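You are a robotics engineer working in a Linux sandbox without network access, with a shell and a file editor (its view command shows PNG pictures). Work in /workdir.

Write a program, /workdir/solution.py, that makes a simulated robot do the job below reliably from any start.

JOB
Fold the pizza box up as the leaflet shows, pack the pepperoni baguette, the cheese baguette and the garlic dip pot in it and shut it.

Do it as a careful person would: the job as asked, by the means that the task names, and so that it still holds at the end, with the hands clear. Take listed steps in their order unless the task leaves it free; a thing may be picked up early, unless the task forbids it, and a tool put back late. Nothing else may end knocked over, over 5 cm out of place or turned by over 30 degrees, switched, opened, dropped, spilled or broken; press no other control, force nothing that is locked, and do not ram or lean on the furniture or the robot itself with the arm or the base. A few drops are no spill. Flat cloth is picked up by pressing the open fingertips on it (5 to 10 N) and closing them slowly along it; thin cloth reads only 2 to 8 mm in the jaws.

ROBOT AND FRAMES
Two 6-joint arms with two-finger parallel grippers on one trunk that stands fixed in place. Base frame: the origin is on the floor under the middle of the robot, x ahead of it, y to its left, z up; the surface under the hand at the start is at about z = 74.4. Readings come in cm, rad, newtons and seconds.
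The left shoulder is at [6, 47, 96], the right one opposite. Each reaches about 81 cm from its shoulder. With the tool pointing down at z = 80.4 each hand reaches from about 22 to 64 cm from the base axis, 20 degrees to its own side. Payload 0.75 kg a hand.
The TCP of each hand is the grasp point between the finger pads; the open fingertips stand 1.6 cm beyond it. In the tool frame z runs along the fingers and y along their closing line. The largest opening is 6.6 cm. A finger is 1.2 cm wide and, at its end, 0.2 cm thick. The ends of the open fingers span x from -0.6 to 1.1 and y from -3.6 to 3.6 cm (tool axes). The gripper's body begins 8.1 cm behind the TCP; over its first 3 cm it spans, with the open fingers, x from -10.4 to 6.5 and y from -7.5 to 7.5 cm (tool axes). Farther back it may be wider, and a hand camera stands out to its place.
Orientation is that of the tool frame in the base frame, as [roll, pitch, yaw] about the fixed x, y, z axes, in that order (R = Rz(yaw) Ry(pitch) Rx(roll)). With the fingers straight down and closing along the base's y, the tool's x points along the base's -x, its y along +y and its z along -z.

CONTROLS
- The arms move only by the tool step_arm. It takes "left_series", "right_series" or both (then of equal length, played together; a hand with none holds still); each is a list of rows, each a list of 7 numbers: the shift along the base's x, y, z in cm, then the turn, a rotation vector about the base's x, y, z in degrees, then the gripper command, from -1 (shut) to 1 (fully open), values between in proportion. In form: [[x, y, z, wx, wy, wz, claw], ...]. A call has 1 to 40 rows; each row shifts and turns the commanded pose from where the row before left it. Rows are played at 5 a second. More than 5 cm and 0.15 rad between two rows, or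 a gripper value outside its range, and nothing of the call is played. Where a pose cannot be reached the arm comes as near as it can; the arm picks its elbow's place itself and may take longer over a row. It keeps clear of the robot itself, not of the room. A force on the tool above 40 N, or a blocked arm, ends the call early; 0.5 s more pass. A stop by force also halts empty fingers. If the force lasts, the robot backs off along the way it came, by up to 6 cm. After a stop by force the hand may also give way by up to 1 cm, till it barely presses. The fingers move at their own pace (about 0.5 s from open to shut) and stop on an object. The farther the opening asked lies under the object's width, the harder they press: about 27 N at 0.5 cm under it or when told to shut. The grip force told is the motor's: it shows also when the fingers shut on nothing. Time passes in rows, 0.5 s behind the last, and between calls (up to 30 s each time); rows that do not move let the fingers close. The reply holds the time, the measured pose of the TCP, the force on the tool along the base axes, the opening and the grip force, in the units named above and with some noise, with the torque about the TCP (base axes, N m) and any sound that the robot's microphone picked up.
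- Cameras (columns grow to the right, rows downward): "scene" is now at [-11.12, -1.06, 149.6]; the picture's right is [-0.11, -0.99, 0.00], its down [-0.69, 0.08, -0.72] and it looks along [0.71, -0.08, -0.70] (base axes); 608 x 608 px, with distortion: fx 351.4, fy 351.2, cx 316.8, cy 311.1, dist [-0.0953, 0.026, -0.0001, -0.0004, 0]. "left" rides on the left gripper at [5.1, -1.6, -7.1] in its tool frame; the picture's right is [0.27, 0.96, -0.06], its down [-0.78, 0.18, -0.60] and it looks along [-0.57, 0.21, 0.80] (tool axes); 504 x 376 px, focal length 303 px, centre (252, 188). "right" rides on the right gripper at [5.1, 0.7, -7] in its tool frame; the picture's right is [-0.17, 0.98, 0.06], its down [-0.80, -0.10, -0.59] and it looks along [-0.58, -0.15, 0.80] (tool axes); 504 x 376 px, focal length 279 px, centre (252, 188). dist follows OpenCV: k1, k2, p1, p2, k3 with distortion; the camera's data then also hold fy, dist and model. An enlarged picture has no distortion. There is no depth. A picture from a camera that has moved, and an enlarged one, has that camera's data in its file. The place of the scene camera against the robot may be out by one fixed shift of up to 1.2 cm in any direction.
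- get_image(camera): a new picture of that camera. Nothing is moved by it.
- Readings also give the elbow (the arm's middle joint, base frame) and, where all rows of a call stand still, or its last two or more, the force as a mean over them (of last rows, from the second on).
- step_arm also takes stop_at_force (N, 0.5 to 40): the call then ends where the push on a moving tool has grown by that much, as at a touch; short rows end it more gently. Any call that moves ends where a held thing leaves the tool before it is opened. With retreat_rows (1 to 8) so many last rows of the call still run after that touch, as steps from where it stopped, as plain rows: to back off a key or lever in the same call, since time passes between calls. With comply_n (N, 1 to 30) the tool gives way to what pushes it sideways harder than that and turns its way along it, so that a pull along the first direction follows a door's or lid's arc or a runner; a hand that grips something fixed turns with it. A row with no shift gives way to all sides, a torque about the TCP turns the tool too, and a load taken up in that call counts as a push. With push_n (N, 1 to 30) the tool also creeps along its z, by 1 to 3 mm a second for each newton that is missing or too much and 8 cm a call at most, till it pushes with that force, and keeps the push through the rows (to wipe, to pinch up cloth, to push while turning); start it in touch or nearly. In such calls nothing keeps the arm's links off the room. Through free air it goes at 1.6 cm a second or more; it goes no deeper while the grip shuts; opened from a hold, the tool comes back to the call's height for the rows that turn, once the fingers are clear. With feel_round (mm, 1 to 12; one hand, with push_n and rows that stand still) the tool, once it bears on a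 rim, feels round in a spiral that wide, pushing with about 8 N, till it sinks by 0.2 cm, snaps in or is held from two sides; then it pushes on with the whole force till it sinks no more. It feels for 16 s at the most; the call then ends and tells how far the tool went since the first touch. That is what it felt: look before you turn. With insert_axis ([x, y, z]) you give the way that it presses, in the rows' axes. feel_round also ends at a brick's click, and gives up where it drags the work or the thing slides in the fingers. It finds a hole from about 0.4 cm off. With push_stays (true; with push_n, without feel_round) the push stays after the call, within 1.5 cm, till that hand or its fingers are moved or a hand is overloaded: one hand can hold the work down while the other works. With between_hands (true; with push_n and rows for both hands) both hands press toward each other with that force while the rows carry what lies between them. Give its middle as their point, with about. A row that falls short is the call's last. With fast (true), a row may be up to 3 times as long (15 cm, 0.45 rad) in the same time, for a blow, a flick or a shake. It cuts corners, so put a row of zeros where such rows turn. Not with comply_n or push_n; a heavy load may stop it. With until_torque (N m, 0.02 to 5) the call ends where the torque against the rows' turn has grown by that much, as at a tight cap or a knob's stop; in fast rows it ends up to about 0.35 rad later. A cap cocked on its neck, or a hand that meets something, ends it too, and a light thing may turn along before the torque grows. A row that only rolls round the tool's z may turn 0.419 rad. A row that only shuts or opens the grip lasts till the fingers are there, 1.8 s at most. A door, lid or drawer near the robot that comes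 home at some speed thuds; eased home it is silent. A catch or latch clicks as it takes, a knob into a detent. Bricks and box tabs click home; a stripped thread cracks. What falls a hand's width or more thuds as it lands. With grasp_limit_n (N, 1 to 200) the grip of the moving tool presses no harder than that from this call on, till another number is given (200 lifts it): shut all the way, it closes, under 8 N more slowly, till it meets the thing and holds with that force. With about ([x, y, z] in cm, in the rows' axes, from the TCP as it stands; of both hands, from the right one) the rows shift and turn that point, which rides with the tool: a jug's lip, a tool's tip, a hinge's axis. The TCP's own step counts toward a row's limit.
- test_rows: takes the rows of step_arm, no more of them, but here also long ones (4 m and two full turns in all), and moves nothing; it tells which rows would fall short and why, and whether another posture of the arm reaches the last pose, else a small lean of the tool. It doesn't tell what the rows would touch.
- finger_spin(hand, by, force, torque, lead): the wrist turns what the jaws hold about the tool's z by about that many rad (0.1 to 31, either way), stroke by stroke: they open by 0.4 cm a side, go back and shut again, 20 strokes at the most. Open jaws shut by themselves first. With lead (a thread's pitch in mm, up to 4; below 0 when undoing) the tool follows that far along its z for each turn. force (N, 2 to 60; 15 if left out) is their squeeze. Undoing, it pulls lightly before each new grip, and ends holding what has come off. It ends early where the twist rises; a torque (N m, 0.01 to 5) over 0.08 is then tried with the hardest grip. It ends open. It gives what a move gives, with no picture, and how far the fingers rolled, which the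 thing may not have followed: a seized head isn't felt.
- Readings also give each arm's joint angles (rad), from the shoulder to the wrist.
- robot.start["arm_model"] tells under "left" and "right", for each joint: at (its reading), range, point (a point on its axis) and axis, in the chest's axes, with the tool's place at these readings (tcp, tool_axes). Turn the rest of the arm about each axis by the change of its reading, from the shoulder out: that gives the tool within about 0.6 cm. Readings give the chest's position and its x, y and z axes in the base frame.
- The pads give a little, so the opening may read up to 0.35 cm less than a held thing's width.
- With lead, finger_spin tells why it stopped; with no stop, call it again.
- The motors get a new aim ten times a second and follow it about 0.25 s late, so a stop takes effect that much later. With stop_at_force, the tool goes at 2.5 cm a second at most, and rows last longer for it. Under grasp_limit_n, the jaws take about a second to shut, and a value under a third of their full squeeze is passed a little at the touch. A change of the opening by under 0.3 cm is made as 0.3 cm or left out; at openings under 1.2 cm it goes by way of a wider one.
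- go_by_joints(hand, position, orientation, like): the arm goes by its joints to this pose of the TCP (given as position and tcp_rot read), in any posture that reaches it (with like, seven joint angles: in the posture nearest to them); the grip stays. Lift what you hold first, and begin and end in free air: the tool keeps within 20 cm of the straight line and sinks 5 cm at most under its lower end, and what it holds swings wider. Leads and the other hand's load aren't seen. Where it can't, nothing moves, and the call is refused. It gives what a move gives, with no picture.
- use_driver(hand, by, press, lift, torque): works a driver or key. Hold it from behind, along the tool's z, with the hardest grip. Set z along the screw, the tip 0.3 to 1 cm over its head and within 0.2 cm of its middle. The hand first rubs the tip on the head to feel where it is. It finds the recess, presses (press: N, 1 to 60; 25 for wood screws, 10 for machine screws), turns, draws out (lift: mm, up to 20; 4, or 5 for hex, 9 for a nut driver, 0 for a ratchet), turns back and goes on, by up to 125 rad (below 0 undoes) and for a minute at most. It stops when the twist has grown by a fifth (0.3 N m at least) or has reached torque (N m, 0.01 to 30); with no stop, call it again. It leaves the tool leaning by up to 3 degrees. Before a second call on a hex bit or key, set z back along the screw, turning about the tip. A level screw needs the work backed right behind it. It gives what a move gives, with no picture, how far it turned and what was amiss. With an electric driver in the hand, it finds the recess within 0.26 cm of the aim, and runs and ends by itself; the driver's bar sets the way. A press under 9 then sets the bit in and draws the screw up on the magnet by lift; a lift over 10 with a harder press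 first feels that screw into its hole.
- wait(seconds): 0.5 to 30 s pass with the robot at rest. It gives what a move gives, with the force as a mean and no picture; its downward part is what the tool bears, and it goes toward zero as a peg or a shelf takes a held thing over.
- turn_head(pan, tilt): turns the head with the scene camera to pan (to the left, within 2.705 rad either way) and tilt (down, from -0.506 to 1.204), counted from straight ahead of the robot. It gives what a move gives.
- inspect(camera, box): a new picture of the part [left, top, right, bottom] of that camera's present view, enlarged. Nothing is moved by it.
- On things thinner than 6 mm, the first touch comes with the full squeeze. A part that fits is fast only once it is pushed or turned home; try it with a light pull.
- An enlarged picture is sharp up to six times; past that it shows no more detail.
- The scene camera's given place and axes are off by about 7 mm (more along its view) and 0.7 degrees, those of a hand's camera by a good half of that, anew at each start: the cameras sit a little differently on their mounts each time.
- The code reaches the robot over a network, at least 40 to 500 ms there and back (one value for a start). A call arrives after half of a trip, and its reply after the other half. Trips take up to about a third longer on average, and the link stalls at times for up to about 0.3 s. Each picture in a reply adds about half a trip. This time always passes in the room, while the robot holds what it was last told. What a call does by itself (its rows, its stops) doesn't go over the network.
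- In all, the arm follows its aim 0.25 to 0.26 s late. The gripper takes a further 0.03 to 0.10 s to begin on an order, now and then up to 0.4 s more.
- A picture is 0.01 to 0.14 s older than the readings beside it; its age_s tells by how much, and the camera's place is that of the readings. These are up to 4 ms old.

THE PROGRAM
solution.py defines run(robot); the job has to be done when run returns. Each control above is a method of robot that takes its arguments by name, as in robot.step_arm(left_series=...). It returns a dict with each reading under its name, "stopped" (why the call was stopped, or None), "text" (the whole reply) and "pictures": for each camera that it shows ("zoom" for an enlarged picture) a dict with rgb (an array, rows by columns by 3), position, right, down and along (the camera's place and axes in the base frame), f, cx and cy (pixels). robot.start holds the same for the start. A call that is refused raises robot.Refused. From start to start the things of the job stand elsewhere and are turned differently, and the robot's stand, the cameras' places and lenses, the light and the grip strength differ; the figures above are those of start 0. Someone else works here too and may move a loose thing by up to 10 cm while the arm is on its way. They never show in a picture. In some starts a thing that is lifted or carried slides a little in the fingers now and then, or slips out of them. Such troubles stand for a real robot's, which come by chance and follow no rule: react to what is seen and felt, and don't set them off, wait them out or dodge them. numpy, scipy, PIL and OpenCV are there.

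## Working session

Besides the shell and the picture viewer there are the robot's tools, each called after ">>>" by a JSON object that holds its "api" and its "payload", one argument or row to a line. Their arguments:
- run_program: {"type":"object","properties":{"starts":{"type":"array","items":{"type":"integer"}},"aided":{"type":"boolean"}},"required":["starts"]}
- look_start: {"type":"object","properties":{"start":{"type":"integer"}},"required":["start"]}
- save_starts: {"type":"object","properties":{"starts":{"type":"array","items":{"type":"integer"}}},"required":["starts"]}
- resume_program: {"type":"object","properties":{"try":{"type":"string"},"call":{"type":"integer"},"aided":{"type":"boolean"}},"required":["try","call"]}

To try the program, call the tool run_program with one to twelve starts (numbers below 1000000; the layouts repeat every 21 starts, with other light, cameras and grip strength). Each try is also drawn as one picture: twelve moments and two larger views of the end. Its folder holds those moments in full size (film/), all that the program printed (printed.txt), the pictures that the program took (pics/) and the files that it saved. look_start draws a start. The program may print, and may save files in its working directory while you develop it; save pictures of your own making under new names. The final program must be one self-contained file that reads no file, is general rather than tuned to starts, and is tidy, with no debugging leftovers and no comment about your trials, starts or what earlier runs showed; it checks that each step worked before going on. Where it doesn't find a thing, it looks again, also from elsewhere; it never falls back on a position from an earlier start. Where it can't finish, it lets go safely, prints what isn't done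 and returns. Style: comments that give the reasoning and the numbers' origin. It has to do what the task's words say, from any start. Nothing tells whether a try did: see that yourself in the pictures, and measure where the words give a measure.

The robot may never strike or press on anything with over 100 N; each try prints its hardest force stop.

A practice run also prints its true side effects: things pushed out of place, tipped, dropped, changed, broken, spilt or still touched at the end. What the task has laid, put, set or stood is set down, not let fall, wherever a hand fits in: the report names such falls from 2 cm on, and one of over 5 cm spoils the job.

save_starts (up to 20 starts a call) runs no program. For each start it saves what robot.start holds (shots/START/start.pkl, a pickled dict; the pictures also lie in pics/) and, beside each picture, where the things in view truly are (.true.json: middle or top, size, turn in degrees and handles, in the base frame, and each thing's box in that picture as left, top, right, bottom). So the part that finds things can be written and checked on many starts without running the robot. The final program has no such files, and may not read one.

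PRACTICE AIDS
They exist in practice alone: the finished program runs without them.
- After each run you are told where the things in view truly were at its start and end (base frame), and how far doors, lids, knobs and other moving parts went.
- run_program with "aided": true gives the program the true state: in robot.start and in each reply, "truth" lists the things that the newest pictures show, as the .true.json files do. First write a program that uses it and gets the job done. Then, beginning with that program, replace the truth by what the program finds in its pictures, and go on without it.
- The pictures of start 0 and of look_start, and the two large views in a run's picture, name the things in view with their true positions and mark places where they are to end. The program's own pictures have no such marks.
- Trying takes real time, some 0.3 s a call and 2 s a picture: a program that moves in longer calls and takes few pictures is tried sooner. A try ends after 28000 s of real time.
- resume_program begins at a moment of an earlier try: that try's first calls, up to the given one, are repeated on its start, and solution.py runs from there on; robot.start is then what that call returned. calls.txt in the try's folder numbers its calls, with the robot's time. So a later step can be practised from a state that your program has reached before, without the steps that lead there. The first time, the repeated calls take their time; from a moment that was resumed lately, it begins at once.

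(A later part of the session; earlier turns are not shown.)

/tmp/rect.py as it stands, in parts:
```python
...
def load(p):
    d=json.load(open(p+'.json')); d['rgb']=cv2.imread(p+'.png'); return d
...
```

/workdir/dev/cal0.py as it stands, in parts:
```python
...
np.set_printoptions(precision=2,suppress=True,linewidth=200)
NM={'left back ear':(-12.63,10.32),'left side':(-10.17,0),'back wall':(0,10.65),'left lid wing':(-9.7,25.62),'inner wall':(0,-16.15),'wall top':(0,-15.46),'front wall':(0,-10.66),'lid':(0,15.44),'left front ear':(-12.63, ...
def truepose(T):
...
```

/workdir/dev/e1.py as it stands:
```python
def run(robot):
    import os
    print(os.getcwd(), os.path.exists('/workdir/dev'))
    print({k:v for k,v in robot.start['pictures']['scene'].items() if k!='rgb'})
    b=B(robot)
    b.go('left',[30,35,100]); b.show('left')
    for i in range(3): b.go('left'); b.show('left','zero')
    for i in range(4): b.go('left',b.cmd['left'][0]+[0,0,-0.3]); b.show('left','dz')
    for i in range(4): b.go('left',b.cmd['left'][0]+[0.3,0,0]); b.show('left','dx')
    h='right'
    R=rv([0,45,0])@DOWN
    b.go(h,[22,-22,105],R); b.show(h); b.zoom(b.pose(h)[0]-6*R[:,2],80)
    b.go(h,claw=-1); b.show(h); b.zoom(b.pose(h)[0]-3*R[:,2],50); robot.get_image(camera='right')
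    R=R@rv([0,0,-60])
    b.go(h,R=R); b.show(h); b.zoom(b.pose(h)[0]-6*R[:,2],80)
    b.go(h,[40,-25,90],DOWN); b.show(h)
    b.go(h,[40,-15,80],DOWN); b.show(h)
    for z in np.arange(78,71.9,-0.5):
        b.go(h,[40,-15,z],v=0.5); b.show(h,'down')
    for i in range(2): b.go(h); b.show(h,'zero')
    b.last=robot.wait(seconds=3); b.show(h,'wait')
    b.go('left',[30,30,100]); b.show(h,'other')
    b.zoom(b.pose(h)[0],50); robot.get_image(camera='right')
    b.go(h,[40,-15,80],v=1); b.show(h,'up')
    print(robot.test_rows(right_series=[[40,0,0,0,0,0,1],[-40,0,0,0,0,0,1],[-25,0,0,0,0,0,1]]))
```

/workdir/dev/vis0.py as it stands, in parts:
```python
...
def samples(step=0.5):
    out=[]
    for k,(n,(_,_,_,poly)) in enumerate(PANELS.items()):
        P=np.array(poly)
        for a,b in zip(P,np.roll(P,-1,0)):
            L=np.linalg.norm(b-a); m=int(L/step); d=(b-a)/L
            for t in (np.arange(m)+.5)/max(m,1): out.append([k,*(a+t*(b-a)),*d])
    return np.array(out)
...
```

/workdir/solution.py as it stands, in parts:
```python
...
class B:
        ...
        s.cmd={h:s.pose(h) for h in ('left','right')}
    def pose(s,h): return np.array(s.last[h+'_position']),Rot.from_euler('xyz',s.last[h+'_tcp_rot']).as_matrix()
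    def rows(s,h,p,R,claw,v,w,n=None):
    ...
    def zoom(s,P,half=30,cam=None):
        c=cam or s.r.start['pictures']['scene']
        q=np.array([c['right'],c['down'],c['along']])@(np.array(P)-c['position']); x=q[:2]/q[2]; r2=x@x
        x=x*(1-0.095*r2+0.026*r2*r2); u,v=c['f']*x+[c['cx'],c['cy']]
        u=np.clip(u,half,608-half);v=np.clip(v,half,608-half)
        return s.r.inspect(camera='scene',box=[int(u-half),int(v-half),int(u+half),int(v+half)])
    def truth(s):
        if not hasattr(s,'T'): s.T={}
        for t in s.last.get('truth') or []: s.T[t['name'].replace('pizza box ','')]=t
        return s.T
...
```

```bash
cd /workdir; mkdir -p src; cat > src/a_arm.py <<'E'
import copy

import cv2
import numpy as np
from scipy.optimize import least_squares
from scipy.spatial.transform import Rotation

HANDS = ("left", "right")
X, Y, Z = np.eye(3)


class Failed(Exception):
    """A step of the job could not be done."""


def rot(vector):
    """Matrix of a rotation vector (rad)."""
    return cv2.Rodrigues(np.asarray(vector, float))[0]


def turn(axis, degrees):
    return rot(np.radians(degrees) * np.asarray(axis, float))


def rotvec(matrix):
    return Rotation.from_matrix(matrix).as_rotvec()


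def unit(vector):
    return np.asarray(vector, float) / np.linalg.norm(vector)


# ------------------------------------------------------------------ the arms

# Lengths (cm) and the upper arm's crank (rad), from robot.start["arm_model"].
SHOULDER = {"left": np.array([6.0, 47.0, 96.0]), "right": np.array([6.0, -47.0, 96.0])}
UPPER_ARM, CRANK, FOREARM, HAND = 30.585, 0.196, 30.0, 19.97
LOWER_LIMIT = np.array([-3.05, -1.81, 0.03, -3.05, -1.83, -3.05])
UPPER_LIMIT = np.array([3.05, 1.22, 3.10, 3.05, 2.19, 3.05])
# All poses below are those of the point midway between the fingertips. This is
# its place in the tool frame, as the hand cameras see the fingers' ends.
TIP = np.array([0.2, 0.0, 1.52])
OPEN = 6.6
# The soft joints, fitted to the lag between command and reading: stiffness
# (N m/rad) and friction (N m) with the angle growing and falling.
STIFFNESS = np.array([300.0, 195.0, 260.0, 50.0, 110.0, 20.0])
FRICTION_UP = np.array([0.15, 1.5, 1.35, 0.1, 0.32, 0.03])
FRICTION_DOWN = -np.array([0.15, 3.1, 1.6, 0.1, 0.32, 0.03])


def forward(hand, q):
    """TCP, tool axes and Jacobian (per metre) at the joint angles q."""
    waist = rot(q[0] * Z)
    elbow = SHOULDER[hand] + waist @ rot((q[1] + CRANK) * Y)[:, 2] * UPPER_ARM
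    fore = waist @ rot((q[1] + q[2]) * Y)
    wrist = elbow + fore[:, 2] * FOREARM
    rolled = fore @ rot(q[3] * Z)
    axes = rolled @ rot(q[4] * Y) @ rot(q[5] * Z)
    tcp = wrist + axes[:, 2] * HAND
    joint_axes = np.array([Z, waist[:, 1], waist[:, 1], fore[:, 2], rolled[:, 1], axes[:, 2]])
    levers = tcp - np.array([SHOULDER[hand], SHOULDER[hand], elbow, wrist, wrist, wrist])
    return tcp, axes, np.vstack([np.cross(joint_axes, levers / 100).T, joint_axes.T])


def inverse(hand, tcp, axes):
    """Joint angles with the elbow up; beyond its reach the arm comes out straight."""
    wrist = tcp - axes[:, 2] * HAND - SHOULDER[hand]
    cosine = (wrist @ wrist - UPPER_ARM ** 2 - FOREARM ** 2) / (2 * UPPER_ARM * FOREARM)
    bend = np.arccos(np.clip(cosine, -1, 1))
    waist = np.arctan2(wrist[1], wrist[0])
    upper = np.arctan2(np.hypot(*wrist[:2]), wrist[2]) - np.arctan2(
        FOREARM * np.sin(bend), UPPER_ARM + FOREARM * np.cos(bend))
    m = (rot(waist * Z) @ rot((upper + bend) * Y)).T @ axes
    return np.array([waist, upper - CRANK, bend + CRANK, np.arctan2(m[1, 2], m[0, 2]),
                     np.arccos(np.clip(m[2, 2], -1, 1)), np.arctan2(m[2, 1], -m[2, 0])])


class Arm:
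    """One arm: where its fingertips truly are, and the rows that take them along a path."""

    def __init__(self, name):
        self.name = name
        self.offsets = np.zeros(6)      # true joint angles less the read ones
        self.shift = np.zeros(3)        # true place of the arm less the read one
        self.mount = np.zeros(6)        # shift and turn of the camera on its bracket
        self.width = OPEN               # the opening last asked for
        self.push = np.zeros(3)         # the force last asked for
        self.friction = np.zeros(6)
        self.aim = self.command = None

    def read(self, reply):
        self.tcp = np.array(reply[self.name + "_position"])
        self.axes = Rotation.from_euler("xyz", reply[self.name + "_tcp_rot"]).as_matrix()
        self.q = inverse(self.name, self.tcp, self.axes)
        self.opening = reply[self.name + "_grip_width"]
        self.force = np.array(reply[self.name + "_contact_force"])
        # The force reading is the torque of the first three motors carried to
        # the wrist, the torque reading that of the last three.
        jacobian = forward(self.name, self.q)[2]
        at_wrist = jacobian[:3, :3].T - np.cross(jacobian[3:, :3].T, self.axes[:, 2] * HAND / 100)
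        self.torque = -np.r_[at_wrist @ self.force, jacobian[3:, 3:].T @ reply[self.name + "_ft_torque"]]

    def pose(self):
        """True place of the fingertips' middle, and the true tool axes."""
        tcp, axes, _ = forward(self.name, self.q + self.offsets)
        return tcp + self.shift + axes @ TIP, axes

    def joints(self, tip, axes):
        """The readings at which the fingertips truly have this pose."""
        return inverse(self.name, tip - axes @ TIP - self.shift, axes) - self.offsets

    def command_for(self, q, torque):
        """The pose to command so that the joints rest at q while they exert this torque."""
        upper, fore = np.sin(q[1] + CRANK), np.sin(q[1] + q[2])
        sag = np.array([0, 0.009 * upper + 0.012 * fore, 0.008 * fore, 0, 0, 0])
        return forward(self.name, q + torque / STIFFNESS - sag)[:2]

    def resync(self):
        """Plan on from the measured state, so that errors do not add up."""
        self.aim = self.pose()
        self.command = self.command_for(self.q, self.torque)
        self.friction = np.clip(self.torque, FRICTION_DOWN, FRICTION_UP)
        self.push = np.zeros(3)

    def rows(self, samples):
        """Rows for step_arm. Each joint is led by its friction and by the force asked for."""
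        rows, before = [], self.joints(*self.aim)
        for tip, axes, width, push in samples:
            q = self.joints(tip, axes)
            # A joint that has to move 2 mrad (1 mm at the hand) gets the whole lead.
            swing = (q - before) / 0.002 * (FRICTION_UP - FRICTION_DOWN)
            self.friction = np.clip(self.friction + swing, FRICTION_DOWN, FRICTION_UP)
            command = self.command_for(q, self.friction + forward(self.name, q)[2][:3].T @ push)
            rows.append(np.r_[command[0] - self.command[0],
                              np.degrees(rotvec(command[1] @ self.command[1].T)),
                              np.clip(2 * width / OPEN - 1, -1, 1)].tolist())
            self.aim, self.command, self.width, self.push, before = (tip, axes), command, width, push, q
        return rows


class Path:
    """The way of one hand, one sample to a row: fingertips, axes, opening, force exerted."""

    def __init__(self, arm):
        self.arm = arm
        self.tip, self.axes = arm.aim
        self.width, self.push = arm.width, arm.push
        self.samples = []

    def to(self, tip=None, axes=None, width=None, push=None, step=2.5, rows=1):
        """Go straight on, by at most `step` cm and 0.12 rad a row."""
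        tip = self.tip if tip is None else np.asarray(tip, float)
        axes = self.axes if axes is None else axes
        width = self.width if width is None else width
        push = self.push if push is None else np.asarray(push, float)
        spin = rotvec(axes @ self.axes.T)
        count = int(np.ceil(max(rows, np.linalg.norm(tip - self.tip) / step, np.linalg.norm(spin) / 0.12)))
        for t in np.arange(1, count + 1) / count:
            self.samples.append((self.tip + t * (tip - self.tip), rot(t * spin) @ self.axes,
                                 self.width + t * (width - self.width), self.push + t * (push - self.push)))
        self.tip, self.axes, self.width, self.push = tip, axes, width, push
        return self

    def swing(self, tip, axes, width=None):
        """Go straight on in free air, rolling the wrist the way that stays within its range."""
        first, last = self.arm.joints(self.tip, self.axes), self.arm.joints(tip, axes)
        roll = last[5] - first[5]
        start, start_axes = self.tip, self.axes
        lean = rotvec(axes @ rot(-roll * Z) @ start_axes.T)
        count = int(np.ceil(max(1, np.linalg.norm(tip - start) / 3, (abs(roll) + np.linalg.norm(lean)) / 0.118)))
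        for t in np.arange(1, count + 1) / count:
            self.to(start + t * (tip - start), rot(t * lean) @ start_axes @ rot(t * roll * Z), width, step=3.1)
        return self
E
cat > dev/lib1.py <<'E'
import pickle,sys
sys.path.insert(0,'/workdir/dev')
np.set_printoptions(precision=2,suppress=True,linewidth=200)
def tool(zdir,ydir):
    z=unit(zdir); y=np.array(ydir,float); y=unit(y-z*(y@z)); return np.array([np.cross(y,z),y,z]).T
SHORT={'left side':'sL','right side':'sR','left front ear':'feL','right front ear':'feR','left back ear':'beL','right back ear':'beR','front wall':'fw','wall top':'top','inner wall':'in','back wall':'bw','lid':'lid','left lid wing':'wL','right lid wing':'wR','lid flap':'flap'}
class B:
    def __init__(s,robot,start,z0):
        s.r=robot; s.a={h:Arm(h) for h in HANDS}; C=pickle.load(open('/workdir/dev/cal.pkl','rb')); s.T={}; s.z0=z0; s.cam=None
        for h,a in s.a.items(): x=C[start,h]; a.offsets=x[15:21]+x[:6]*[0,0,0,0,0,1]; a.shift=x[12:15]
        s.take(robot.start); s.L,s.R=s.a['left'],s.a['right']
        for a in s.a.values(): a.resync(); a.width=a.opening
    def take(s,r):
        if 'left_position' in r:
            for a in s.a.values(): a.read(r)
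            s.time=r['time']
        s.fresh=[]
        for t in r.get('truth') or []: n=t['name'].replace('pizza box ',''); n=SHORT.get(n,n); s.T[n]=t; s.fresh.append(n)
        for k in r:
            if 'reach' in k or 'sound' in k or 'heard' in k or 'short' in k: print('  !',k,r[k])
        return r
    def play(s,*paths,**k):
        n=max(len(p.samples) for p in paths)
        for p in paths: p.samples+=[p.samples[-1]]*(n-len(p.samples))
        for i in range(0,n,40):
            r=s.take(s.r.step_arm(**{p.arm.name+'_series':p.arm.rows(p.samples[i:i+40]) for p in paths},**k))
            if r['stopped']:
                print('STOP',r['stopped'][:150])
                for p in paths: p.arm.resync()
                break
    def look(s): s.cam=s.take(s.r.get_image(camera='scene'))['pictures']['scene']
    def hand(s,a): s.take(s.r.get_image(camera=a.name))
    def frame(s):
        t=s.T['pizza box']; s.Rb=turn(Z,t['yaw']); s.pb=np.array([*t['centre'][:2],s.z0])
    def W(s,*p): return s.pb+s.Rb@np.array(p,float).ravel()
    def loc(s,p): return s.Rb.T@(p-s.pb)
    def ang(s,*names):
        T=s.T; t=T['pizza box']
        return f"box {t['centre']} {t['yaw']:.0f} t{t['tilt']} "+' '.join(f"{n}={T[n]['now']:.0f}{'' if n in s.fresh else '?'}" for n in (names or SHORT.values()) if n in T)
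    def rep(s,a,tag,*names):
        p,R=a.pose(); print(tag,s.loc(p),'e',s.Rb.T@(p-a.aim[0]),'F',(s.Rb.T@a.force).round(0),'w',a.opening,s.ang(*names))
    def zoom(s,P,half=30):
        c=s.cam or s.r.start['pictures']['scene']
        q=np.array([c['right'],c['down'],c['along']])@(np.array(P)-c['position']); x=q[:2]/q[2]; r2=x@x
        x=x*(1-0.095*r2+0.026*r2*r2); u,v=c['f']*x+[c['cx'],c['cy']]
        u=np.clip(u,half,608-half);v=np.clip(v,half,608-half)
        s.take(s.r.inspect(camera='scene',box=[int(u-half),int(v-half),int(u+half),int(v+half)]))
    def travel(s,a,tip,axes,width=None,high=9):
        a.resync(); p=Path(a); z=max(s.z0+high,tip[2])
        if p.tip[2]<s.z0+high: p.to([*p.tip[:2],s.z0+high])
        p.swing(np.array([*tip[:2],z]),axes,width).to(tip); s.play(p); a.resync()
    def park(s,a):
        sg=1 if a.name=='left' else -1
        s.travel(a,np.array([30,sg*48,s.z0+22.]),np.diag([-1.,1,-1]))
E
cat > dev/e4.py <<'E'
def run(robot):
    b=B(robot,0,74.38); b.frame(); L,R=b.L,b.R
    b.park(L); b.park(R); b.look()
    b.travel(L,b.W(-2,20,2),b.Rb@tool(-Z,Y))
    b.play(Path(L).to(b.W(-2,20,0.3),step=.5).to(push=-12*Z,rows=3)); b.rep(L,'hold','sL')
    A=b.Rb@turn(Y,-20)@tool(-Z,-X); off=A[:,1]*3.3
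    def at(x,z): return b.W(x,-5,z)-off
    b.travel(R,at(-15.8,2),A)
    b.play(Path(R).to(at(-15.8,0),step=.5).to(push=-2*Z)); b.rep(R,'down','sL')
    b.play(Path(R).to(at(-15,0),step=.3).to(push=b.Rb@[5,0,-2],rows=3)); b.rep(R,'edge','sL')
    for a in (5,10,20,30,45,60,75,90,105,120):
        c,s=np.cos(np.radians(a)),np.sin(np.radians(a)); r=4.8 if a<40 else 3.8
        b.play(Path(R).to(at(-10.17-r*c,r*s),push=b.Rb@[4*c,0,-4*s]*(a<40),step=.3)); b.rep(R,a,'sL','feL')
    b.play(Path(R).to(at(-13.5,4),step=1)); b.rep(R,'back','sL')
    b.take(robot.wait(seconds=10)); b.rep(R,'wait','sL'); b.hand(R)
E
cat src/a_arm.py dev/lib1.py dev/e4.py > solution.py
```

```text
(no output)
```

>>> {"api": "run_program", "payload": {
  "starts": [0],
  "aided": true
}}

```text
start 0: the program ran to its end; ended at 55 s after 21 calls; force stops 0; side effects: pizza box lid is still touched; picture: runs/006_start0/film.png
truly, at the start (base frame, cm): pizza box middle [41.9, -10.1, 74.5], turned -8.0 degrees; pepperoni baguette middle [44.8, -55.5, 75.6], turned -104.0 degrees; pizza box inside top [41.9, -10.0, 74.7], turned -8.0 degrees; cheese baguette middle [33.3, -50.2, 75.6], turned -112.0 degrees; garlic dip pot middle [41.2, 39.2, 75.5], turned -126.0 degrees; pizza box left back ear middle [31.2, 4.5, 74.5], turned to 0.0 degrees (shut 90.0, open 0.0); pizza box left side middle [29.4, -8.4, 74.5], turned to 0.0 degrees (shut 90.0, open 0.0); pizza box back wall middle [43.6, 2.8, 74.5], turned to -0.0 degrees (shut 90.0, open 0.0); pizza box left lid wing middle [33.9, 17.1, 74.5], turned to 0.0 degrees (shut 90.0, open 0.0); pizza box inner wall middle [39.3, -28.5, 74.5], turned to 0.0 degrees (shut 90.0, open 0.0); pizza box wall top middle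 [39.7, -25.8, 74.5], turned to 0.0 degrees (shut 90.0, open 0.0); baking tray middle [40.0, -52.2, 74.9], turned 73.0 degrees; pizza box front wall middle [40.1, -23.1, 74.5], turned to -0.0 degrees (shut 90.0, open 0.0); pizza box lid middle [45.3, 15.2, 74.5], turned to 0.0 degrees (shut 90.0, open 0.0); pizza box left front ear middle [27.6, -21.6, 74.5], turned to -0.0 degrees (shut 90.0, open 0.0); pizza box right back ear middle [56.0, 1.1, 74.5], turned to 0.0 degrees (shut 90.0, open 0.0)
truly, at the end (base frame, cm): pizza box middle [41.9, -10.1, 74.5], turned -8.0 degrees; pepperoni baguette middle [44.8, -55.5, 75.6], turned -104.0 degrees; pizza box inside top [41.9, -10.0, 74.7], turned -8.0 degrees; cheese baguette middle [33.3, -50.2, 75.6], turned -112.0 degrees; garlic dip pot middle [41.2, 39.2, 75.5], turned -126.0 degrees; pizza box lid middle [45.3, 15.2, 74.5], turned to 0.0 degrees (shut 90.0, open 0.0); pizza box back wall middle [43.6, 2.8, 74.5], turned to -0.0 degrees (shut 90.0, open 0.0); pizza box left side middle [29.4, -8.4, 74.5], turned to 0.0 degrees (shut 90.0, open 0.0); pizza box left front ear middle [27.6, -21.6, 74.5], turned to 0.0 degrees (shut 90.0, open 0.0); pizza box left lid wing middle [33.9, 17.1, 74.5], turned to 0.0 degrees (shut 90.0, open 0.0); pizza box left back ear middle [31.2, 4.5, 74.5], turned to 0.0 degrees (shut 90.0, open 0.0); pizza box right lid wing middle [56.9, 14.0, 74.5], turned to 0.0 degrees (shut 90.0, open 0.0); pizza box front wall middle [40.1, -23.1, 74.5], turned to 0.0 degrees (shut 90.0, open 0.0); pizza box right back ear middle [56.0, 1.1, 74.5], turned to -0.0 degrees (shut 90.0, open 0.0); pizza box wall top middle [39.7, -25.8, 74.5], turned to -0.0 degrees (shut 90.0, open 0.0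); pizza box lid flap middle [47.0, 27.2, 74.5], turned to 0.0 degrees (shut 90.0, open 0.0)
truly, parts that move: pizza box left back ear turns from 90 (shut) to 0 (open) degrees: 0 at the start, 0 to 0 on the way, 0 at the end; pizza box left side turns from 90 (shut) to 0 (open) degrees: 0 at the start, 0 to 0 on the way, 0 at the end; pizza box back wall turns from 90 (shut) to 0 (open) degrees: -0 at the start, -0 to -0 on the way, -0 at the end; pizza box left lid wing turns from 90 (shut) to 0 (open) degrees: 0 at the start, 0 to 0 on the way, 0 at the end; pizza box inner wall turns from 90 (shut) to 0 (open) degrees: 0 at the start, 0 to 0 on the way, -0 at the end; pizza box wall top turns from 90 (shut) to 0 (open) degrees: 0 at the start, 0 to 0 on the way, -0 at the end; pizza box front wall turns from 90 (shut) to 0 (open) degrees: -0 at the start, -0 to -0 on the way, 0 at the end; pizza box lid turns from 90 (shut) to 0 (open) degrees: 0 at the start, 0 to 0 on the way, 0 at the end
hold [-1.92 20.09  0.3 ] e [ 0.08  0.09 -0.  ] F [-7.  5. 19.] w 6.58 box [41.9, -10.1, 74.5] -8 t0 sL=0
down [-12.69  -4.98   1.12] e [ 0.01  0.02 -0.01] F [-3. -9.  8.] w 6.58 box [41.9, -10.1, 74.5] -8 t0 sL=0
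edge [-12.51  -4.73   1.11] e [-0.61  0.27 -0.02] F [-7. -8.  8.] w 6.59 box [41.9, -10.1, 74.5] -8 t0 sL=0
5 [-11.7   -4.88   1.48] e [ 0.15  0.12 -0.06] F [ 0.  1. -8.] w 6.59 box [41.9, -10.1, 74.5] -8 t0 sL=0 feL=0
10 [-11.65  -4.77   2.03] e [0.14 0.23 0.06] F [ 1.  4. -8.] w 6.59 box [41.9, -10.1, 74.5] -8 t0 sL=0 feL=0
20 [-11.44  -4.94   2.66] e [ 0.14  0.06 -0.11] F [ 0.  1. -9.] w 6.59 box [41.9, -10.1, 74.5] -8 t0 sL=0 feL=0
30 [-11.1   -4.99   3.36] e [ 0.12  0.01 -0.17] F [ 0.  2. -8.] w 6.59 box [41.9, -10.1, 74.5] -8 t0 sL=0 feL=0
45 [-9.95 -4.87  3.79] e [-0.19  0.13 -0.02] F [-1. -9.  4.] w 6.59 box [41.9, -10.1, 74.5] -8 t0 sL=0 feL=0
60 [-9.2  -4.81  4.33] e [-0.23  0.19 -0.09] F [ 0.  1. -9.] w 6.59 box [41.9, -10.1, 74.5] -8 t0 sL=0 feL=0
75 [-8.23 -4.91  4.69] e [-0.18  0.09 -0.11] F [ 0. -0. -8.] w 6.59 box [41.9, -10.1, 74.5] -8 t0 sL=0 feL=0
90 [-7.24 -4.82  4.91] e [-0.17  0.18 -0.02] F [-4. -9.  2.] w 6.59 box [41.9, -10.1, 74.5] -8 t0 sL=0 feL=0
105 [-6.28 -4.77  4.79] e [-0.2   0.23 -0.01] F [-4. -8.  4.] w 6.59 box [41.9, -10.1, 74.5] -8 t0 sL=0 feL=0
120 [-5.26 -4.83  4.47] e [-0.09  0.17  0.05] F [-5. -9.  3.] w 6.59 box [41.9, -10.1, 74.5] -8 t0 sL=0 feL=0
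back [-10.32  -4.96   5.12] e [ 0.08  0.04 -0.01] F [ 4. 11. -8.] w 6.59 box [41.9, -10.1, 74.5] -8 t0 sL=0
wait [-10.33  -5.     5.12] e [ 0.07  0.   -0.01] F [ 4. 11. -7.] w 6.59 box [41.9, -10.1, 74.5] -8 t0 sL=0
```

```bash
cd /workdir; cat > dev/e5.py <<'E'
def run(robot):
    b=B(robot,0,74.38); b.frame(); L,R=b.L,b.R
    b.park(L); b.park(R); b.look()
    b.travel(L,b.W(-3,12,2),b.Rb@turn(X,-25)@tool(-Z,X))
    b.play(Path(L).to(b.W(-3,12,0.3),step=.5).to(push=-22*Z,rows=3)); b.rep(L,'hold','sL')
    for tilt,lean,f in ((20,10,9),(45,10,5),(45,10,10),(8,25,5),(8,25,10),(55,10,10)):
        A=b.Rb@turn(Y,-tilt)@turn(X,lean)@tool(-Z,-X); off=A[:,1]*3.3+A[:,0]*0.4*np.sign(-A[2,0])
        def at(x,z): return b.W(x,-4,z)-off
        b.frame(); b.travel(R,at(-15.8,2),A,high=4); print(tilt,lean,f)
        b.play(Path(R).to(at(-15.8,0),step=.5).to(push=-4*Z))
        b.play(Path(R).to(at(-15,0),step=.3).to(push=b.Rb@[f,0,-3],rows=3).to(push=b.Rb@[f,0,0],rows=3)); b.rep(R,'edge','sL')
        for a in (2,5,10):
            c,s=np.cos(np.radians(a)),np.sin(np.radians(a)); r=4.8
            b.play(Path(R).to(at(-10.17-r*c,r*s),push=b.Rb@[f*c,0,-f*s],step=.1)); b.rep(R,a,'sL')
        if b.T['sL']['now']>4: break
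    b.hand(R); b.look()
    for a in (20,30,45,60,75,90,105,120):
        if b.T['sL']['now']<4: break
        c,s=np.cos(np.radians(a)),np.sin(np.radians(a)); r=4.8 if a<40 else 3.8
        b.play(Path(R).to(at(-10.17-r*c,r*s),push=b.Rb@[f*c,0,-f*s]*(a<40),step=.3)); b.rep(R,a,'sL','feL')
    b.play(Path(R).to(at(-13.5,4),step=1)); b.rep(R,'back','sL')
    b.take(robot.wait(seconds=10)); b.rep(R,'wait','sL'); b.hand(R)
E
cat src/a_arm.py dev/lib1.py dev/e5.py > solution.py
```

```text
(no output)
```

>>> {"api": "run_program", "payload": {
  "starts": [0],
  "aided": true
}}

```text
start 0: the program ran to its end; ended at 117 s after 47 calls; force stops 1, the hardest at 42 N; side effects: pizza box back is still touched; picture: runs/007_start0/film.png
truly, at the start (base frame, cm): pizza box middle [41.9, -10.1, 74.5], turned -8.0 degrees; pepperoni baguette middle [44.8, -55.5, 75.6], turned -104.0 degrees; pizza box inside top [41.9, -10.0, 74.7], turned -8.0 degrees; cheese baguette middle [33.3, -50.2, 75.6], turned -112.0 degrees; garlic dip pot middle [41.2, 39.2, 75.5], turned -126.0 degrees; pizza box left back ear middle [31.2, 4.5, 74.5], turned to 0.0 degrees (shut 90.0, open 0.0); pizza box left side middle [29.4, -8.4, 74.5], turned to 0.0 degrees (shut 90.0, open 0.0); pizza box back wall middle [43.6, 2.8, 74.5], turned to -0.0 degrees (shut 90.0, open 0.0); pizza box left lid wing middle [33.9, 17.1, 74.5], turned to 0.0 degrees (shut 90.0, open 0.0); pizza box inner wall middle [39.3, -28.5, 74.5], turned to 0.0 degrees (shut 90.0, open 0.0); pizza box wall top middle [39.7, -25.8, 74.5], turned to 0.0 degrees (shut 90.0, open 0.0); baking tray middle [40.0, -52.2, 74.9], turned 73.0 degrees; pizza box front wall middle [40.1, -23.1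, 74.5], turned to -0.0 degrees (shut 90.0, open 0.0); pizza box lid middle [45.3, 15.2, 74.5], turned to 0.0 degrees (shut 90.0, open 0.0); pizza box left front ear middle [27.6, -21.6, 74.5], turned to -0.0 degrees (shut 90.0, open 0.0); pizza box right back ear middle [56.0, 1.1, 74.5], turned to 0.0 degrees (shut 90.0, open 0.0)
truly, at the end (base frame, cm): pizza box middle [42.1, -10.2, 74.5], turned -7.0 degrees; pizza box inside top [42.1, -10.0, 74.7], turned -7.0 degrees; cheese baguette middle [33.3, -50.2, 75.6], turned -112.0 degrees; garlic dip pot middle [41.2, 39.2, 75.5], turned -126.0 degrees; pizza box back wall middle [43.7, 2.8, 74.5], turned to -0.0 degrees (shut 90.0, open 0.0); pizza box left back ear middle [31.3, 4.3, 74.6], turned to 1.1 degrees (shut 90.0, open 0.0); pizza box left side middle [29.6, -8.6, 74.6], turned to 1.0 degrees (shut 90.0, open 0.0); pizza box lid middle [45.3, 15.2, 74.5], turned to 0.0 degrees (shut 90.0, open 0.0); pizza box left front ear middle [28.0, -21.8, 74.6], turned to -0.0 degrees (shut 90.0, open 0.0); pizza box right back ear middle [56.2, 1.2, 74.6], turned to 1.1 degrees (shut 90.0, open 0.0); pizza box left lid wing middle [33.8, 17.0, 74.5], turned to 0.0 degrees (shut 90.0, open 0.0); pizza box front wall middle [40.5, -23.2, 74.5], turned to 0.0 degrees (shut 90.0, open 0.0); pizza box wall top middle [40.1, -25.9, 74.5], turned to -0.0 degrees (shut 90.0, open 0.0); pizza box right lid wing middle [56.9, 14.1, 74.5], turned to 0.0 degrees (shut 90.0, open 0.0); pizza box right side middle [54.6, -11.8, 74.5], turned to -0.0 degrees (shut 90.0, open 0.0); pizza box inner wall middle [39.8, -28.5, 74.5], turned to -0.0 degrees (shut 90.0, open 0.0)
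truly, parts that move: pizza box left back ear turns from 90 (shut) to 0 (open) degrees: 0 at the start, 0 to 1.7 on the way, 1.1 at the end; pizza box left side turns from 90 (shut) to 0 (open) degrees: 0 at the start, 0 to 1.2 on the way, 1 at the end; pizza box back wall turns from 90 (shut) to 0 (open) degrees: -0 at the start, -0 to 1.8 on the way, -0 at the end; pizza box left lid wing turns from 90 (shut) to 0 (open) degrees: 0 at the start, 0 to 0 on the way, 0 at the end; pizza box inner wall turns from 90 (shut) to 0 (open) degrees: 0 at the start, 0 to 0 on the way, -0 at the end; pizza box wall top turns from 90 (shut) to 0 (open) degrees: 0 at the start, 0 to 0 on the way, -0 at the end; pizza box front wall turns from 90 (shut) to 0 (open) degrees: -0 at the start, -0 to -0 on the way, 0 at the end; pizza box lid turns from 90 (shut) to 0 (open) degrees: 0 at the start, 0 to 0.1 on the way, 0 at the end
 sL=0
  ! right hand out of reach, approached as far as the arm can row 4 (row 4: the arm would meet the robot's body; short by 0.3 cm and 0.017 rad)
45 10 10
  ! right hand out of reach, approached as far as the arm can row 1 (row 1: the arm would meet the robot's body; short by 0.3 cm and 0.017 rad)
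edge [-10.26  -3.43   5.43] e [2.46 0.18 3.05] F [-1. -1.  1.] w 6.59 box [41.9, -10.1, 74.5] -8 t0 sL=0
2 [-10.24  -3.45   5.85] e [2.44 0.16 3.3 ] F [ 1.  2. -9.] w 6.59 box [41.9, -10.1, 74.5] -8 t0 sL=0
5 [-10.16  -3.42   6.08] e [2.51 0.19 3.28] F [ 2.  6. -9.] w 6.59 box [41.9, -10.2, 74.5] -8 t0 sL=0
10 [-10.16  -3.69   6.41] e [ 2.46 -0.08  3.2 ] F [ 1.  7. -8.] w 6.59 box [41.9, -10.2, 74.5] -8 t0 sL=0
8 25 5
edge [-12.16  -3.38   0.71] e [-0.4   0.26  0.08] F [ -7. -10.   8.] w 6.59 box [41.9, -10.2, 74.5] -8 t0 sL=0
2 [-11.79  -3.32   0.74] e [-0.06  0.31 -0.05] F [-0.  5. -9.] w 6.59 box [41.9, -10.2, 74.6] -8 t0 sL=0
5 [-11.75  -3.36   0.86] e [-0.05  0.28 -0.19] F [ -1.   5. -10.] w 6.59 box [41.9, -10.2, 74.6] -8 t1 sL=0
10 [-11.77  -3.26   1.27] e [-0.11  0.37 -0.19] F [ -1.   5. -10.] w 6.59 box [41.9, -10.2, 74.9] -8 t2 sL=0
8 25 10
STOP stopped in row 9 (left hand): the force on the tool passed its limit at 42 N (the readings are from after the stop); the commanded pose is now the mea
edge [-11.72  -3.36   0.71] e [0. 0. 0.] F [-2. -2.  1.] w 6.59 box [41.9, -10.2, 74.5] -8 t0 sL=1
2 [-10.99  -3.5    1.25] e [0.74 0.13 0.45] F [ 4.  7. -6.] w 6.59 box [42.1, -10.2, 74.5] -7 t0 sL=1
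5 [-10.94  -3.51   1.48] e [0.77 0.13 0.43] F [ 5.  8. -9.] w 6.59 box [42.1, -10.2, 74.5] -7 t0 sL=1
10 [-10.9   -3.68   1.73] e [ 0.76 -0.04  0.27] F [ 1.  4. -8.] w 6.59 box [42.1, -10.2, 74.5] -7 t0 sL=1
55 10 10
  ! right hand out of reach, approached as far as the arm can row 1 (row 1: the arm would meet the robot's body; short by 0.4 cm and 0.017 rad)
edge [-11.23  -3.25   5.16] e [1.93 0.39 2.42] F [-0. -6. -0.] w 6.59 box [42.1, -10.2, 74.5] -7 t0 sL=1
2 [-11.26  -3.16   5.51] e [1.86 0.47 2.6 ] F [ 0.  1. -9.] w 6.59 box [42.1, -10.2, 74.5] -7 t0 sL=1
5 [-11.25  -3.1    5.8 ] e [1.86 0.54 2.64] F [ 1.  5. -9.] w 6.59 box [42.1, -10.2, 74.5] -7 t0 sL=1
10 [-11.18  -3.14   6.12] e [1.88 0.49 2.54] F [ 0.  3. -8.] w 6.59 box [42.1, -10.2, 74.5] -7 t0 sL=1
back [-9.81 -3.3   9.16] e [1.85 0.34 2.42] F [ 1.  0. -8.] w 6.59 box [42.1, -10.2, 74.5] -7 t0 sL=1
wait [-9.79 -3.26  9.25] e [1.87 0.38 2.51] F [ 1.  1. -8.] w 6.59 box [42.1, -10.2, 74.5] -7 t0 sL=1
```

```bash
cd /workdir; head -6 runs/007_start0/printed.txt; cat > dev/e5.py <<'E'
def run(robot):
    b=B(robot,0,74.38); b.frame(); L,R=b.L,b.R
    b.park(L); b.park(R); b.look()
    b.travel(L,b.W(-5,8,2),b.Rb@turn(X,-35)@tool(-Z,X),width=5)
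    b.play(Path(L).to(b.W(-5,8,0.5),step=.5).to(push=-14*Z,rows=3)); b.rep(L,'hold','sL')
    for tilt,lean,f in ((10,30,3),(10,30,5),(10,30,8),(10,30,11)):
        A=b.Rb@turn(Y,-tilt)@turn(X,lean)@tool(-Z,-X); off=A[:,1]*3.3+A[:,0]*0.4*np.sign(-A[2,0])
        def at(x,z): return b.W(x,-1,z)-off
        b.frame(); b.travel(R,at(-15.8,2),A,high=4); print(tilt,lean,f)
        b.play(Path(R).to(at(-15.8,0),step=.5).to(push=-3*Z))
        b.play(Path(R).to(at(-15,0),step=.3).to(push=b.Rb@[f,0,-3],rows=3).to(push=b.Rb@[f,0,0],rows=3)); b.rep(R,'edge','sL')
        for a in (5,10,15):
            c,s=np.cos(np.radians(a)),np.sin(np.radians(a)); r=4.8
            b.play(Path(R).to(at(-10.17-r*c,r*s),push=b.Rb@[f*c,0,-f*s],step=.1)); b.rep(R,a,'sL','bw')
        if b.T['sL']['now']>3: break
    b.hand(R); b.look()
    for a in (20,30,45,60,75,90,105,120):
        if b.T['sL']['now']<3: break
        c,s=np.cos(np.radians(a)),np.sin(np.radians(a)); r=4.8 if a<40 else 3.8
        b.play(Path(R).to(at(-10.17-r*c,r*s),push=b.Rb@[f*c,0,-f*s]*(a<40),step=.3)); b.rep(R,a,'sL','feL','bw')
    b.play(Path(R).to(at(-13.5,4),step=1)); b.rep(R,'back','sL')
    b.take(robot.wait(seconds=10)); b.rep(R,'wait','sL'); b.hand(R)
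E
cat src/a_arm.py dev/lib1.py dev/e5.py > solution.py
```

```text
hold [-2.9  11.99  0.49] e [ 0.1  -0.01  0.19] F [-4.  3. 35.] w 6.59 box [41.9, -10.1, 74.5] -8 t0 sL=0
20 10 9
edge [-11.69  -3.41   1.25] e [0.23 0.2  0.06] F [-5. -7.  1.] w 6.59 box [41.9, -10.1, 74.5] -8 t0 sL=0
2 [-11.31  -3.41   1.69] e [0.58 0.19 0.33] F [ 0.  3. -8.] w 6.59 box [41.9, -10.1, 74.5] -8 t0 sL=0
5 [-11.27  -3.38   1.94] e [0.61 0.23 0.32] F [ 2.  4. -9.] w 6.59 box [41.9, -10.1, 74.5] -8 t0 sL=0
10 [-11.27  -3.38   2.25] e [0.55 0.22 0.22] F [ 1.  2. -9.] w 6.59 box [41.9, -10.1, 74.5] -8 t0 sL=0
```

>>> {"api": "run_program", "payload": {
  "starts": [0],
  "aided": true
}}

```text
start 0: the program ran to its end; ended at 84 s after 34 calls; force stops 0; side effects: pizza box is still touched; picture: runs/008_start0/film.png
truly, at the start (base frame, cm): pizza box middle [41.9, -10.1, 74.5], turned -8.0 degrees; pepperoni baguette middle [44.8, -55.5, 75.6], turned -104.0 degrees; pizza box inside top [41.9, -10.0, 74.7], turned -8.0 degrees; cheese baguette middle [33.3, -50.2, 75.6], turned -112.0 degrees; garlic dip pot middle [41.2, 39.2, 75.5], turned -126.0 degrees; pizza box left back ear middle [31.2, 4.5, 74.5], turned to 0.0 degrees (shut 90.0, open 0.0); pizza box left side middle [29.4, -8.4, 74.5], turned to 0.0 degrees (shut 90.0, open 0.0); pizza box back wall middle [43.6, 2.8, 74.5], turned to -0.0 degrees (shut 90.0, open 0.0); pizza box left lid wing middle [33.9, 17.1, 74.5], turned to 0.0 degrees (shut 90.0, open 0.0); pizza box inner wall middle [39.3, -28.5, 74.5], turned to 0.0 degrees (shut 90.0, open 0.0); pizza box wall top middle [39.7, -25.8, 74.5], turned to 0.0 degrees (shut 90.0, open 0.0); baking tray middle [40.0, -52.2, 74.9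], turned 73.0 degrees; pizza box front wall middle [40.1, -23.1, 74.5], turned to -0.0 degrees (shut 90.0, open 0.0); pizza box lid middle [45.3, 15.2, 74.5], turned to 0.0 degrees (shut 90.0, open 0.0); pizza box left front ear middle [27.6, -21.6, 74.5], turned to -0.0 degrees (shut 90.0, open 0.0); pizza box right back ear middle [56.0, 1.1, 74.5], turned to 0.0 degrees (shut 90.0, open 0.0)
truly, at the end (base frame, cm): pizza box middle [42.0, -10.3, 74.5], turned -8.0 degrees; pepperoni baguette middle [44.8, -55.5, 75.6], turned -104.0 degrees; pizza box inside top [42.1, -10.1, 74.7], turned -8.0 degrees; cheese baguette middle [33.3, -50.2, 75.6], turned -112.0 degrees; garlic dip pot middle [41.2, 39.2, 75.5], turned -126.0 degrees; pizza box back wall middle [43.7, 2.7, 74.5], turned to 0.0 degrees (shut 90.0, open 0.0); pizza box left side middle [29.6, -8.6, 74.6], turned to 0.9 degrees (shut 90.0, open 0.0); pizza box left back ear middle [31.3, 4.3, 74.6], turned to 0.0 degrees (shut 90.0, open 0.0); pizza box left front ear middle [27.8, -21.7, 74.6], turned to -0.0 degrees (shut 90.0, open 0.0); pizza box front wall middle [40.3, -23.2, 74.5], turned to -0.0 degrees (shut 90.0, open 0.0); pizza box lid middle [45.4, 15.2, 74.5], turned to -0.0 degrees (shut 90.0, open 0.0); pizza box right back ear middle [56.2, 1.0, 74.5], turned to 0.0 degrees (shut 90.0, open 0.0); pizza box wall top middle [40.0, -25.9, 74.5], turned to 0.0 degrees (shut 90.0, open 0.0); pizza box left lid wing middle [33.9, 17.0, 74.5], turned to 0.0 degrees (shut 90.0, open 0.0); pizza box right side middle [54.5, -11.9, 74.5], turned to 0.0 degrees (shut 90.0, open 0.0); pizza box inner wall middle [39.6, -28.6, 74.5], turned to 0.0 degrees (shut 90.0, open 0.0)
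truly, parts that move: pizza box left back ear turns from 90 (shut) to 0 (open) degrees: 0 at the start, 0 to 0 on the way, 0 at the end; pizza box left side turns from 90 (shut) to 0 (open) degrees: 0 at the start, 0 to 2.8 on the way, 0.9 at the end; pizza box back wall turns from 90 (shut) to 0 (open) degrees: -0 at the start, -0 to -0 on the way, 0 at the end; pizza box left lid wing turns from 90 (shut) to 0 (open) degrees: 0 at the start, 0 to 0 on the way, 0 at the end; pizza box inner wall turns from 90 (shut) to 0 (open) degrees: 0 at the start, 0 to 0 on the way, 0 at the end; pizza box wall top turns from 90 (shut) to 0 (open) degrees: 0 at the start, 0 to 0 on the way, 0 at the end; pizza box front wall turns from 90 (shut) to 0 (open) degrees: -0 at the start, -0 to -0 on the way, -0 at the end; pizza box lid turns from 90 (shut) to 0 (open) degrees: 0 at the start, 0 to 0 on the way, -0 at the end
hold [-4.86  7.9   0.6 ] e [ 0.14 -0.1   0.1 ] F [-3.  4. 22.] w 4.99 box [41.9, -10.2, 74.5] -8 t0 sL=0
10 30 3
edge [-11.74  -0.39   0.93] e [0.04 0.27 0.16] F [-3. -6.  5.] w 6.59 box [41.9, -10.2, 74.5] -8 t0 sL=0
5 [-11.49  -0.36   1.45] e [0.25 0.3  0.26] F [ 2.  3. -4.] w 6.59 box [41.9, -10.2, 74.5] -8 t0 sL=0 bw=0
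10 [-11.35  -0.37   1.9 ] e [0.33 0.29 0.3 ] F [ 1.  4. -6.] w 6.59 box [41.9, -10.2, 74.5] -8 t0 sL=0 bw=0
15 [-11.23  -0.35   2.28] e [0.36 0.31 0.27] F [ 2.  5. -7.] w 6.59 box [41.9, -10.2, 74.5] -8 t0 sL=0 bw=0
10 30 5
edge [-12.18  -0.43   0.9 ] e [-0.4   0.22  0.13] F [ -9. -12.  13.] w 6.59 box [41.9, -10.2, 74.5] -8 t0 sL=0
5 [-11.73  -0.62   0.95] e [ 0.01  0.03 -0.24] F [ 2.  5. -7.] w 6.59 box [41.9, -10.2, 74.5] -8 t0 sL=0 bw=0
10 [-11.47  -0.76   1.37] e [ 0.21 -0.11 -0.23] F [ 1.  2. -4.] w 6.59 box [41.9, -10.2, 74.5] -8 t0 sL=1 bw=0
15 [-11.41  -0.64   1.83] e [ 0.18  0.01 -0.18] F [ 2.  5. -8.] w 6.59 box [41.9, -10.2, 74.5] -8 t0 sL=1 bw=0
10 30 8
edge [-12.13  -0.24   0.89] e [-0.34  0.41  0.12] F [-7. -8. 10.] w 6.59 box [41.9, -10.2, 74.5] -8 t0 sL=1
5 [-11.65  -0.41   1.11] e [ 0.09  0.24 -0.08] F [  3.   8. -10.] w 6.59 box [42.0, -10.2, 74.5] -8 t0 sL=2 bw=0
10 [-11.09  -0.52   1.74] e [0.6  0.13 0.14] F [ 4.  7. -8.] w 6.59 box [42.0, -10.2, 74.5] -8 t0 sL=1 bw=0
15 [-11.11  -0.6    2.03] e [0.48 0.05 0.01] F [ 2.  5. -8.] w 6.59 box [42.0, -10.2, 74.5] -8 t0 sL=1 bw=0
10 30 11
edge [-11.68  -0.45   0.93] e [0.11 0.2  0.16] F [-5. -7.  7.] w 6.59 box [42.0, -10.2, 74.5] -8 t0 sL=1
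5 [-11.69  -0.43   1.04] e [ 0.05  0.22 -0.15] F [ 1.  6. -8.] w 6.59 box [42.0, -10.2, 74.5] -8 t0 sL=3 bw=0
10 [-10.93  -0.8    1.58] e [ 0.75 -0.15 -0.03] F [ 2.  4. -7.] w 6.59 box [42.0, -10.2, 74.5] -8 t0 sL=1 bw=0
15 [-10.87  -0.83   1.84] e [ 0.72 -0.18 -0.17] F [ 1.  4. -6.] w 6.59 box [42.0, -10.2, 74.5] -8 t0 sL=1 bw=0
back [-9.66 -0.77  4.65] e [ 0.63 -0.12 -0.12] F [-0.  1. -8.] w 6.59 box [42.0, -10.3, 74.5] -8 t0 sL=1
wait [-9.67 -0.78  4.65] e [ 0.61 -0.13 -0.12] F [-0.  1. -8.] w 6.59 box [42.0, -10.3, 74.5] -8 t0 sL=1
```

```bash
cd /workdir; cat > dev/e5.py <<'E'
def run(robot):
    b=B(robot,0,74.38); b.frame(); L,R=b.L,b.R
    b.park(L); b.park(R); b.look()
    b.travel(L,b.W(-5,8,2),b.Rb@turn(X,-35)@tool(-Z,X),width=5)
    b.play(Path(L).to(b.W(-5,8,0.5),step=.5).to(push=-14*Z,rows=3)); b.rep(L,'hold','sL')
    for tilt,lean,f in ((10,20,5),(10,20,8),(10,20,12),(5,0,5),(5,0,8),(5,0,12),(25,0,5),(25,0,8),(25,0,12),(25,20,8)):
        A=b.Rb@turn(Y,-tilt)@turn(X,lean)@tool(-Z,-X); off=A[:,1]*3.3+A[:,0]*0.4*np.sign(-A[2,0])
        def at(x,z): return b.W(x,-3,z)-off
        b.frame(); b.travel(R,at(-15.8,2),A,high=4)
        p=Path(R).to(at(-15.8,0),step=.5).to(push=-4*Z)
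        p.to(at(-15,0),step=.3).to(push=b.Rb@[f,0,-4],rows=3); b.play(p); b.rep(R,f'{tilt,lean,f} edge','sL'); p=Path(R)
        for a in (5,15,25):
            c,s=np.cos(np.radians(a)),np.sin(np.radians(a)); r=4.8
            p.to(at(-10.17-r*c,r*s),push=b.Rb@[f*c,0,-f*s+3],step=1)
        b.play(p); b.rep(R,'    up','sL')
        b.play(Path(R).to(at(-16,2),push=0*Z).to(at(-16,4))); print('    free',b.ang('sL'))
        if b.T['sL']['now']>0.4:
            b.play(Path(R).to(at(-13.5,4)).to(at(-13.5,0.3),step=.5).to(push=-8*Z,rows=2).to(at(-13.5,3),push=0*Z)); print('    flat',b.ang('sL'))
E
cat src/a_arm.py dev/lib1.py dev/e5.py > solution.py; sed -i "s/\['now'\]:.0f/['now']:.1f/" solution.py
```

```text
(no output)
```

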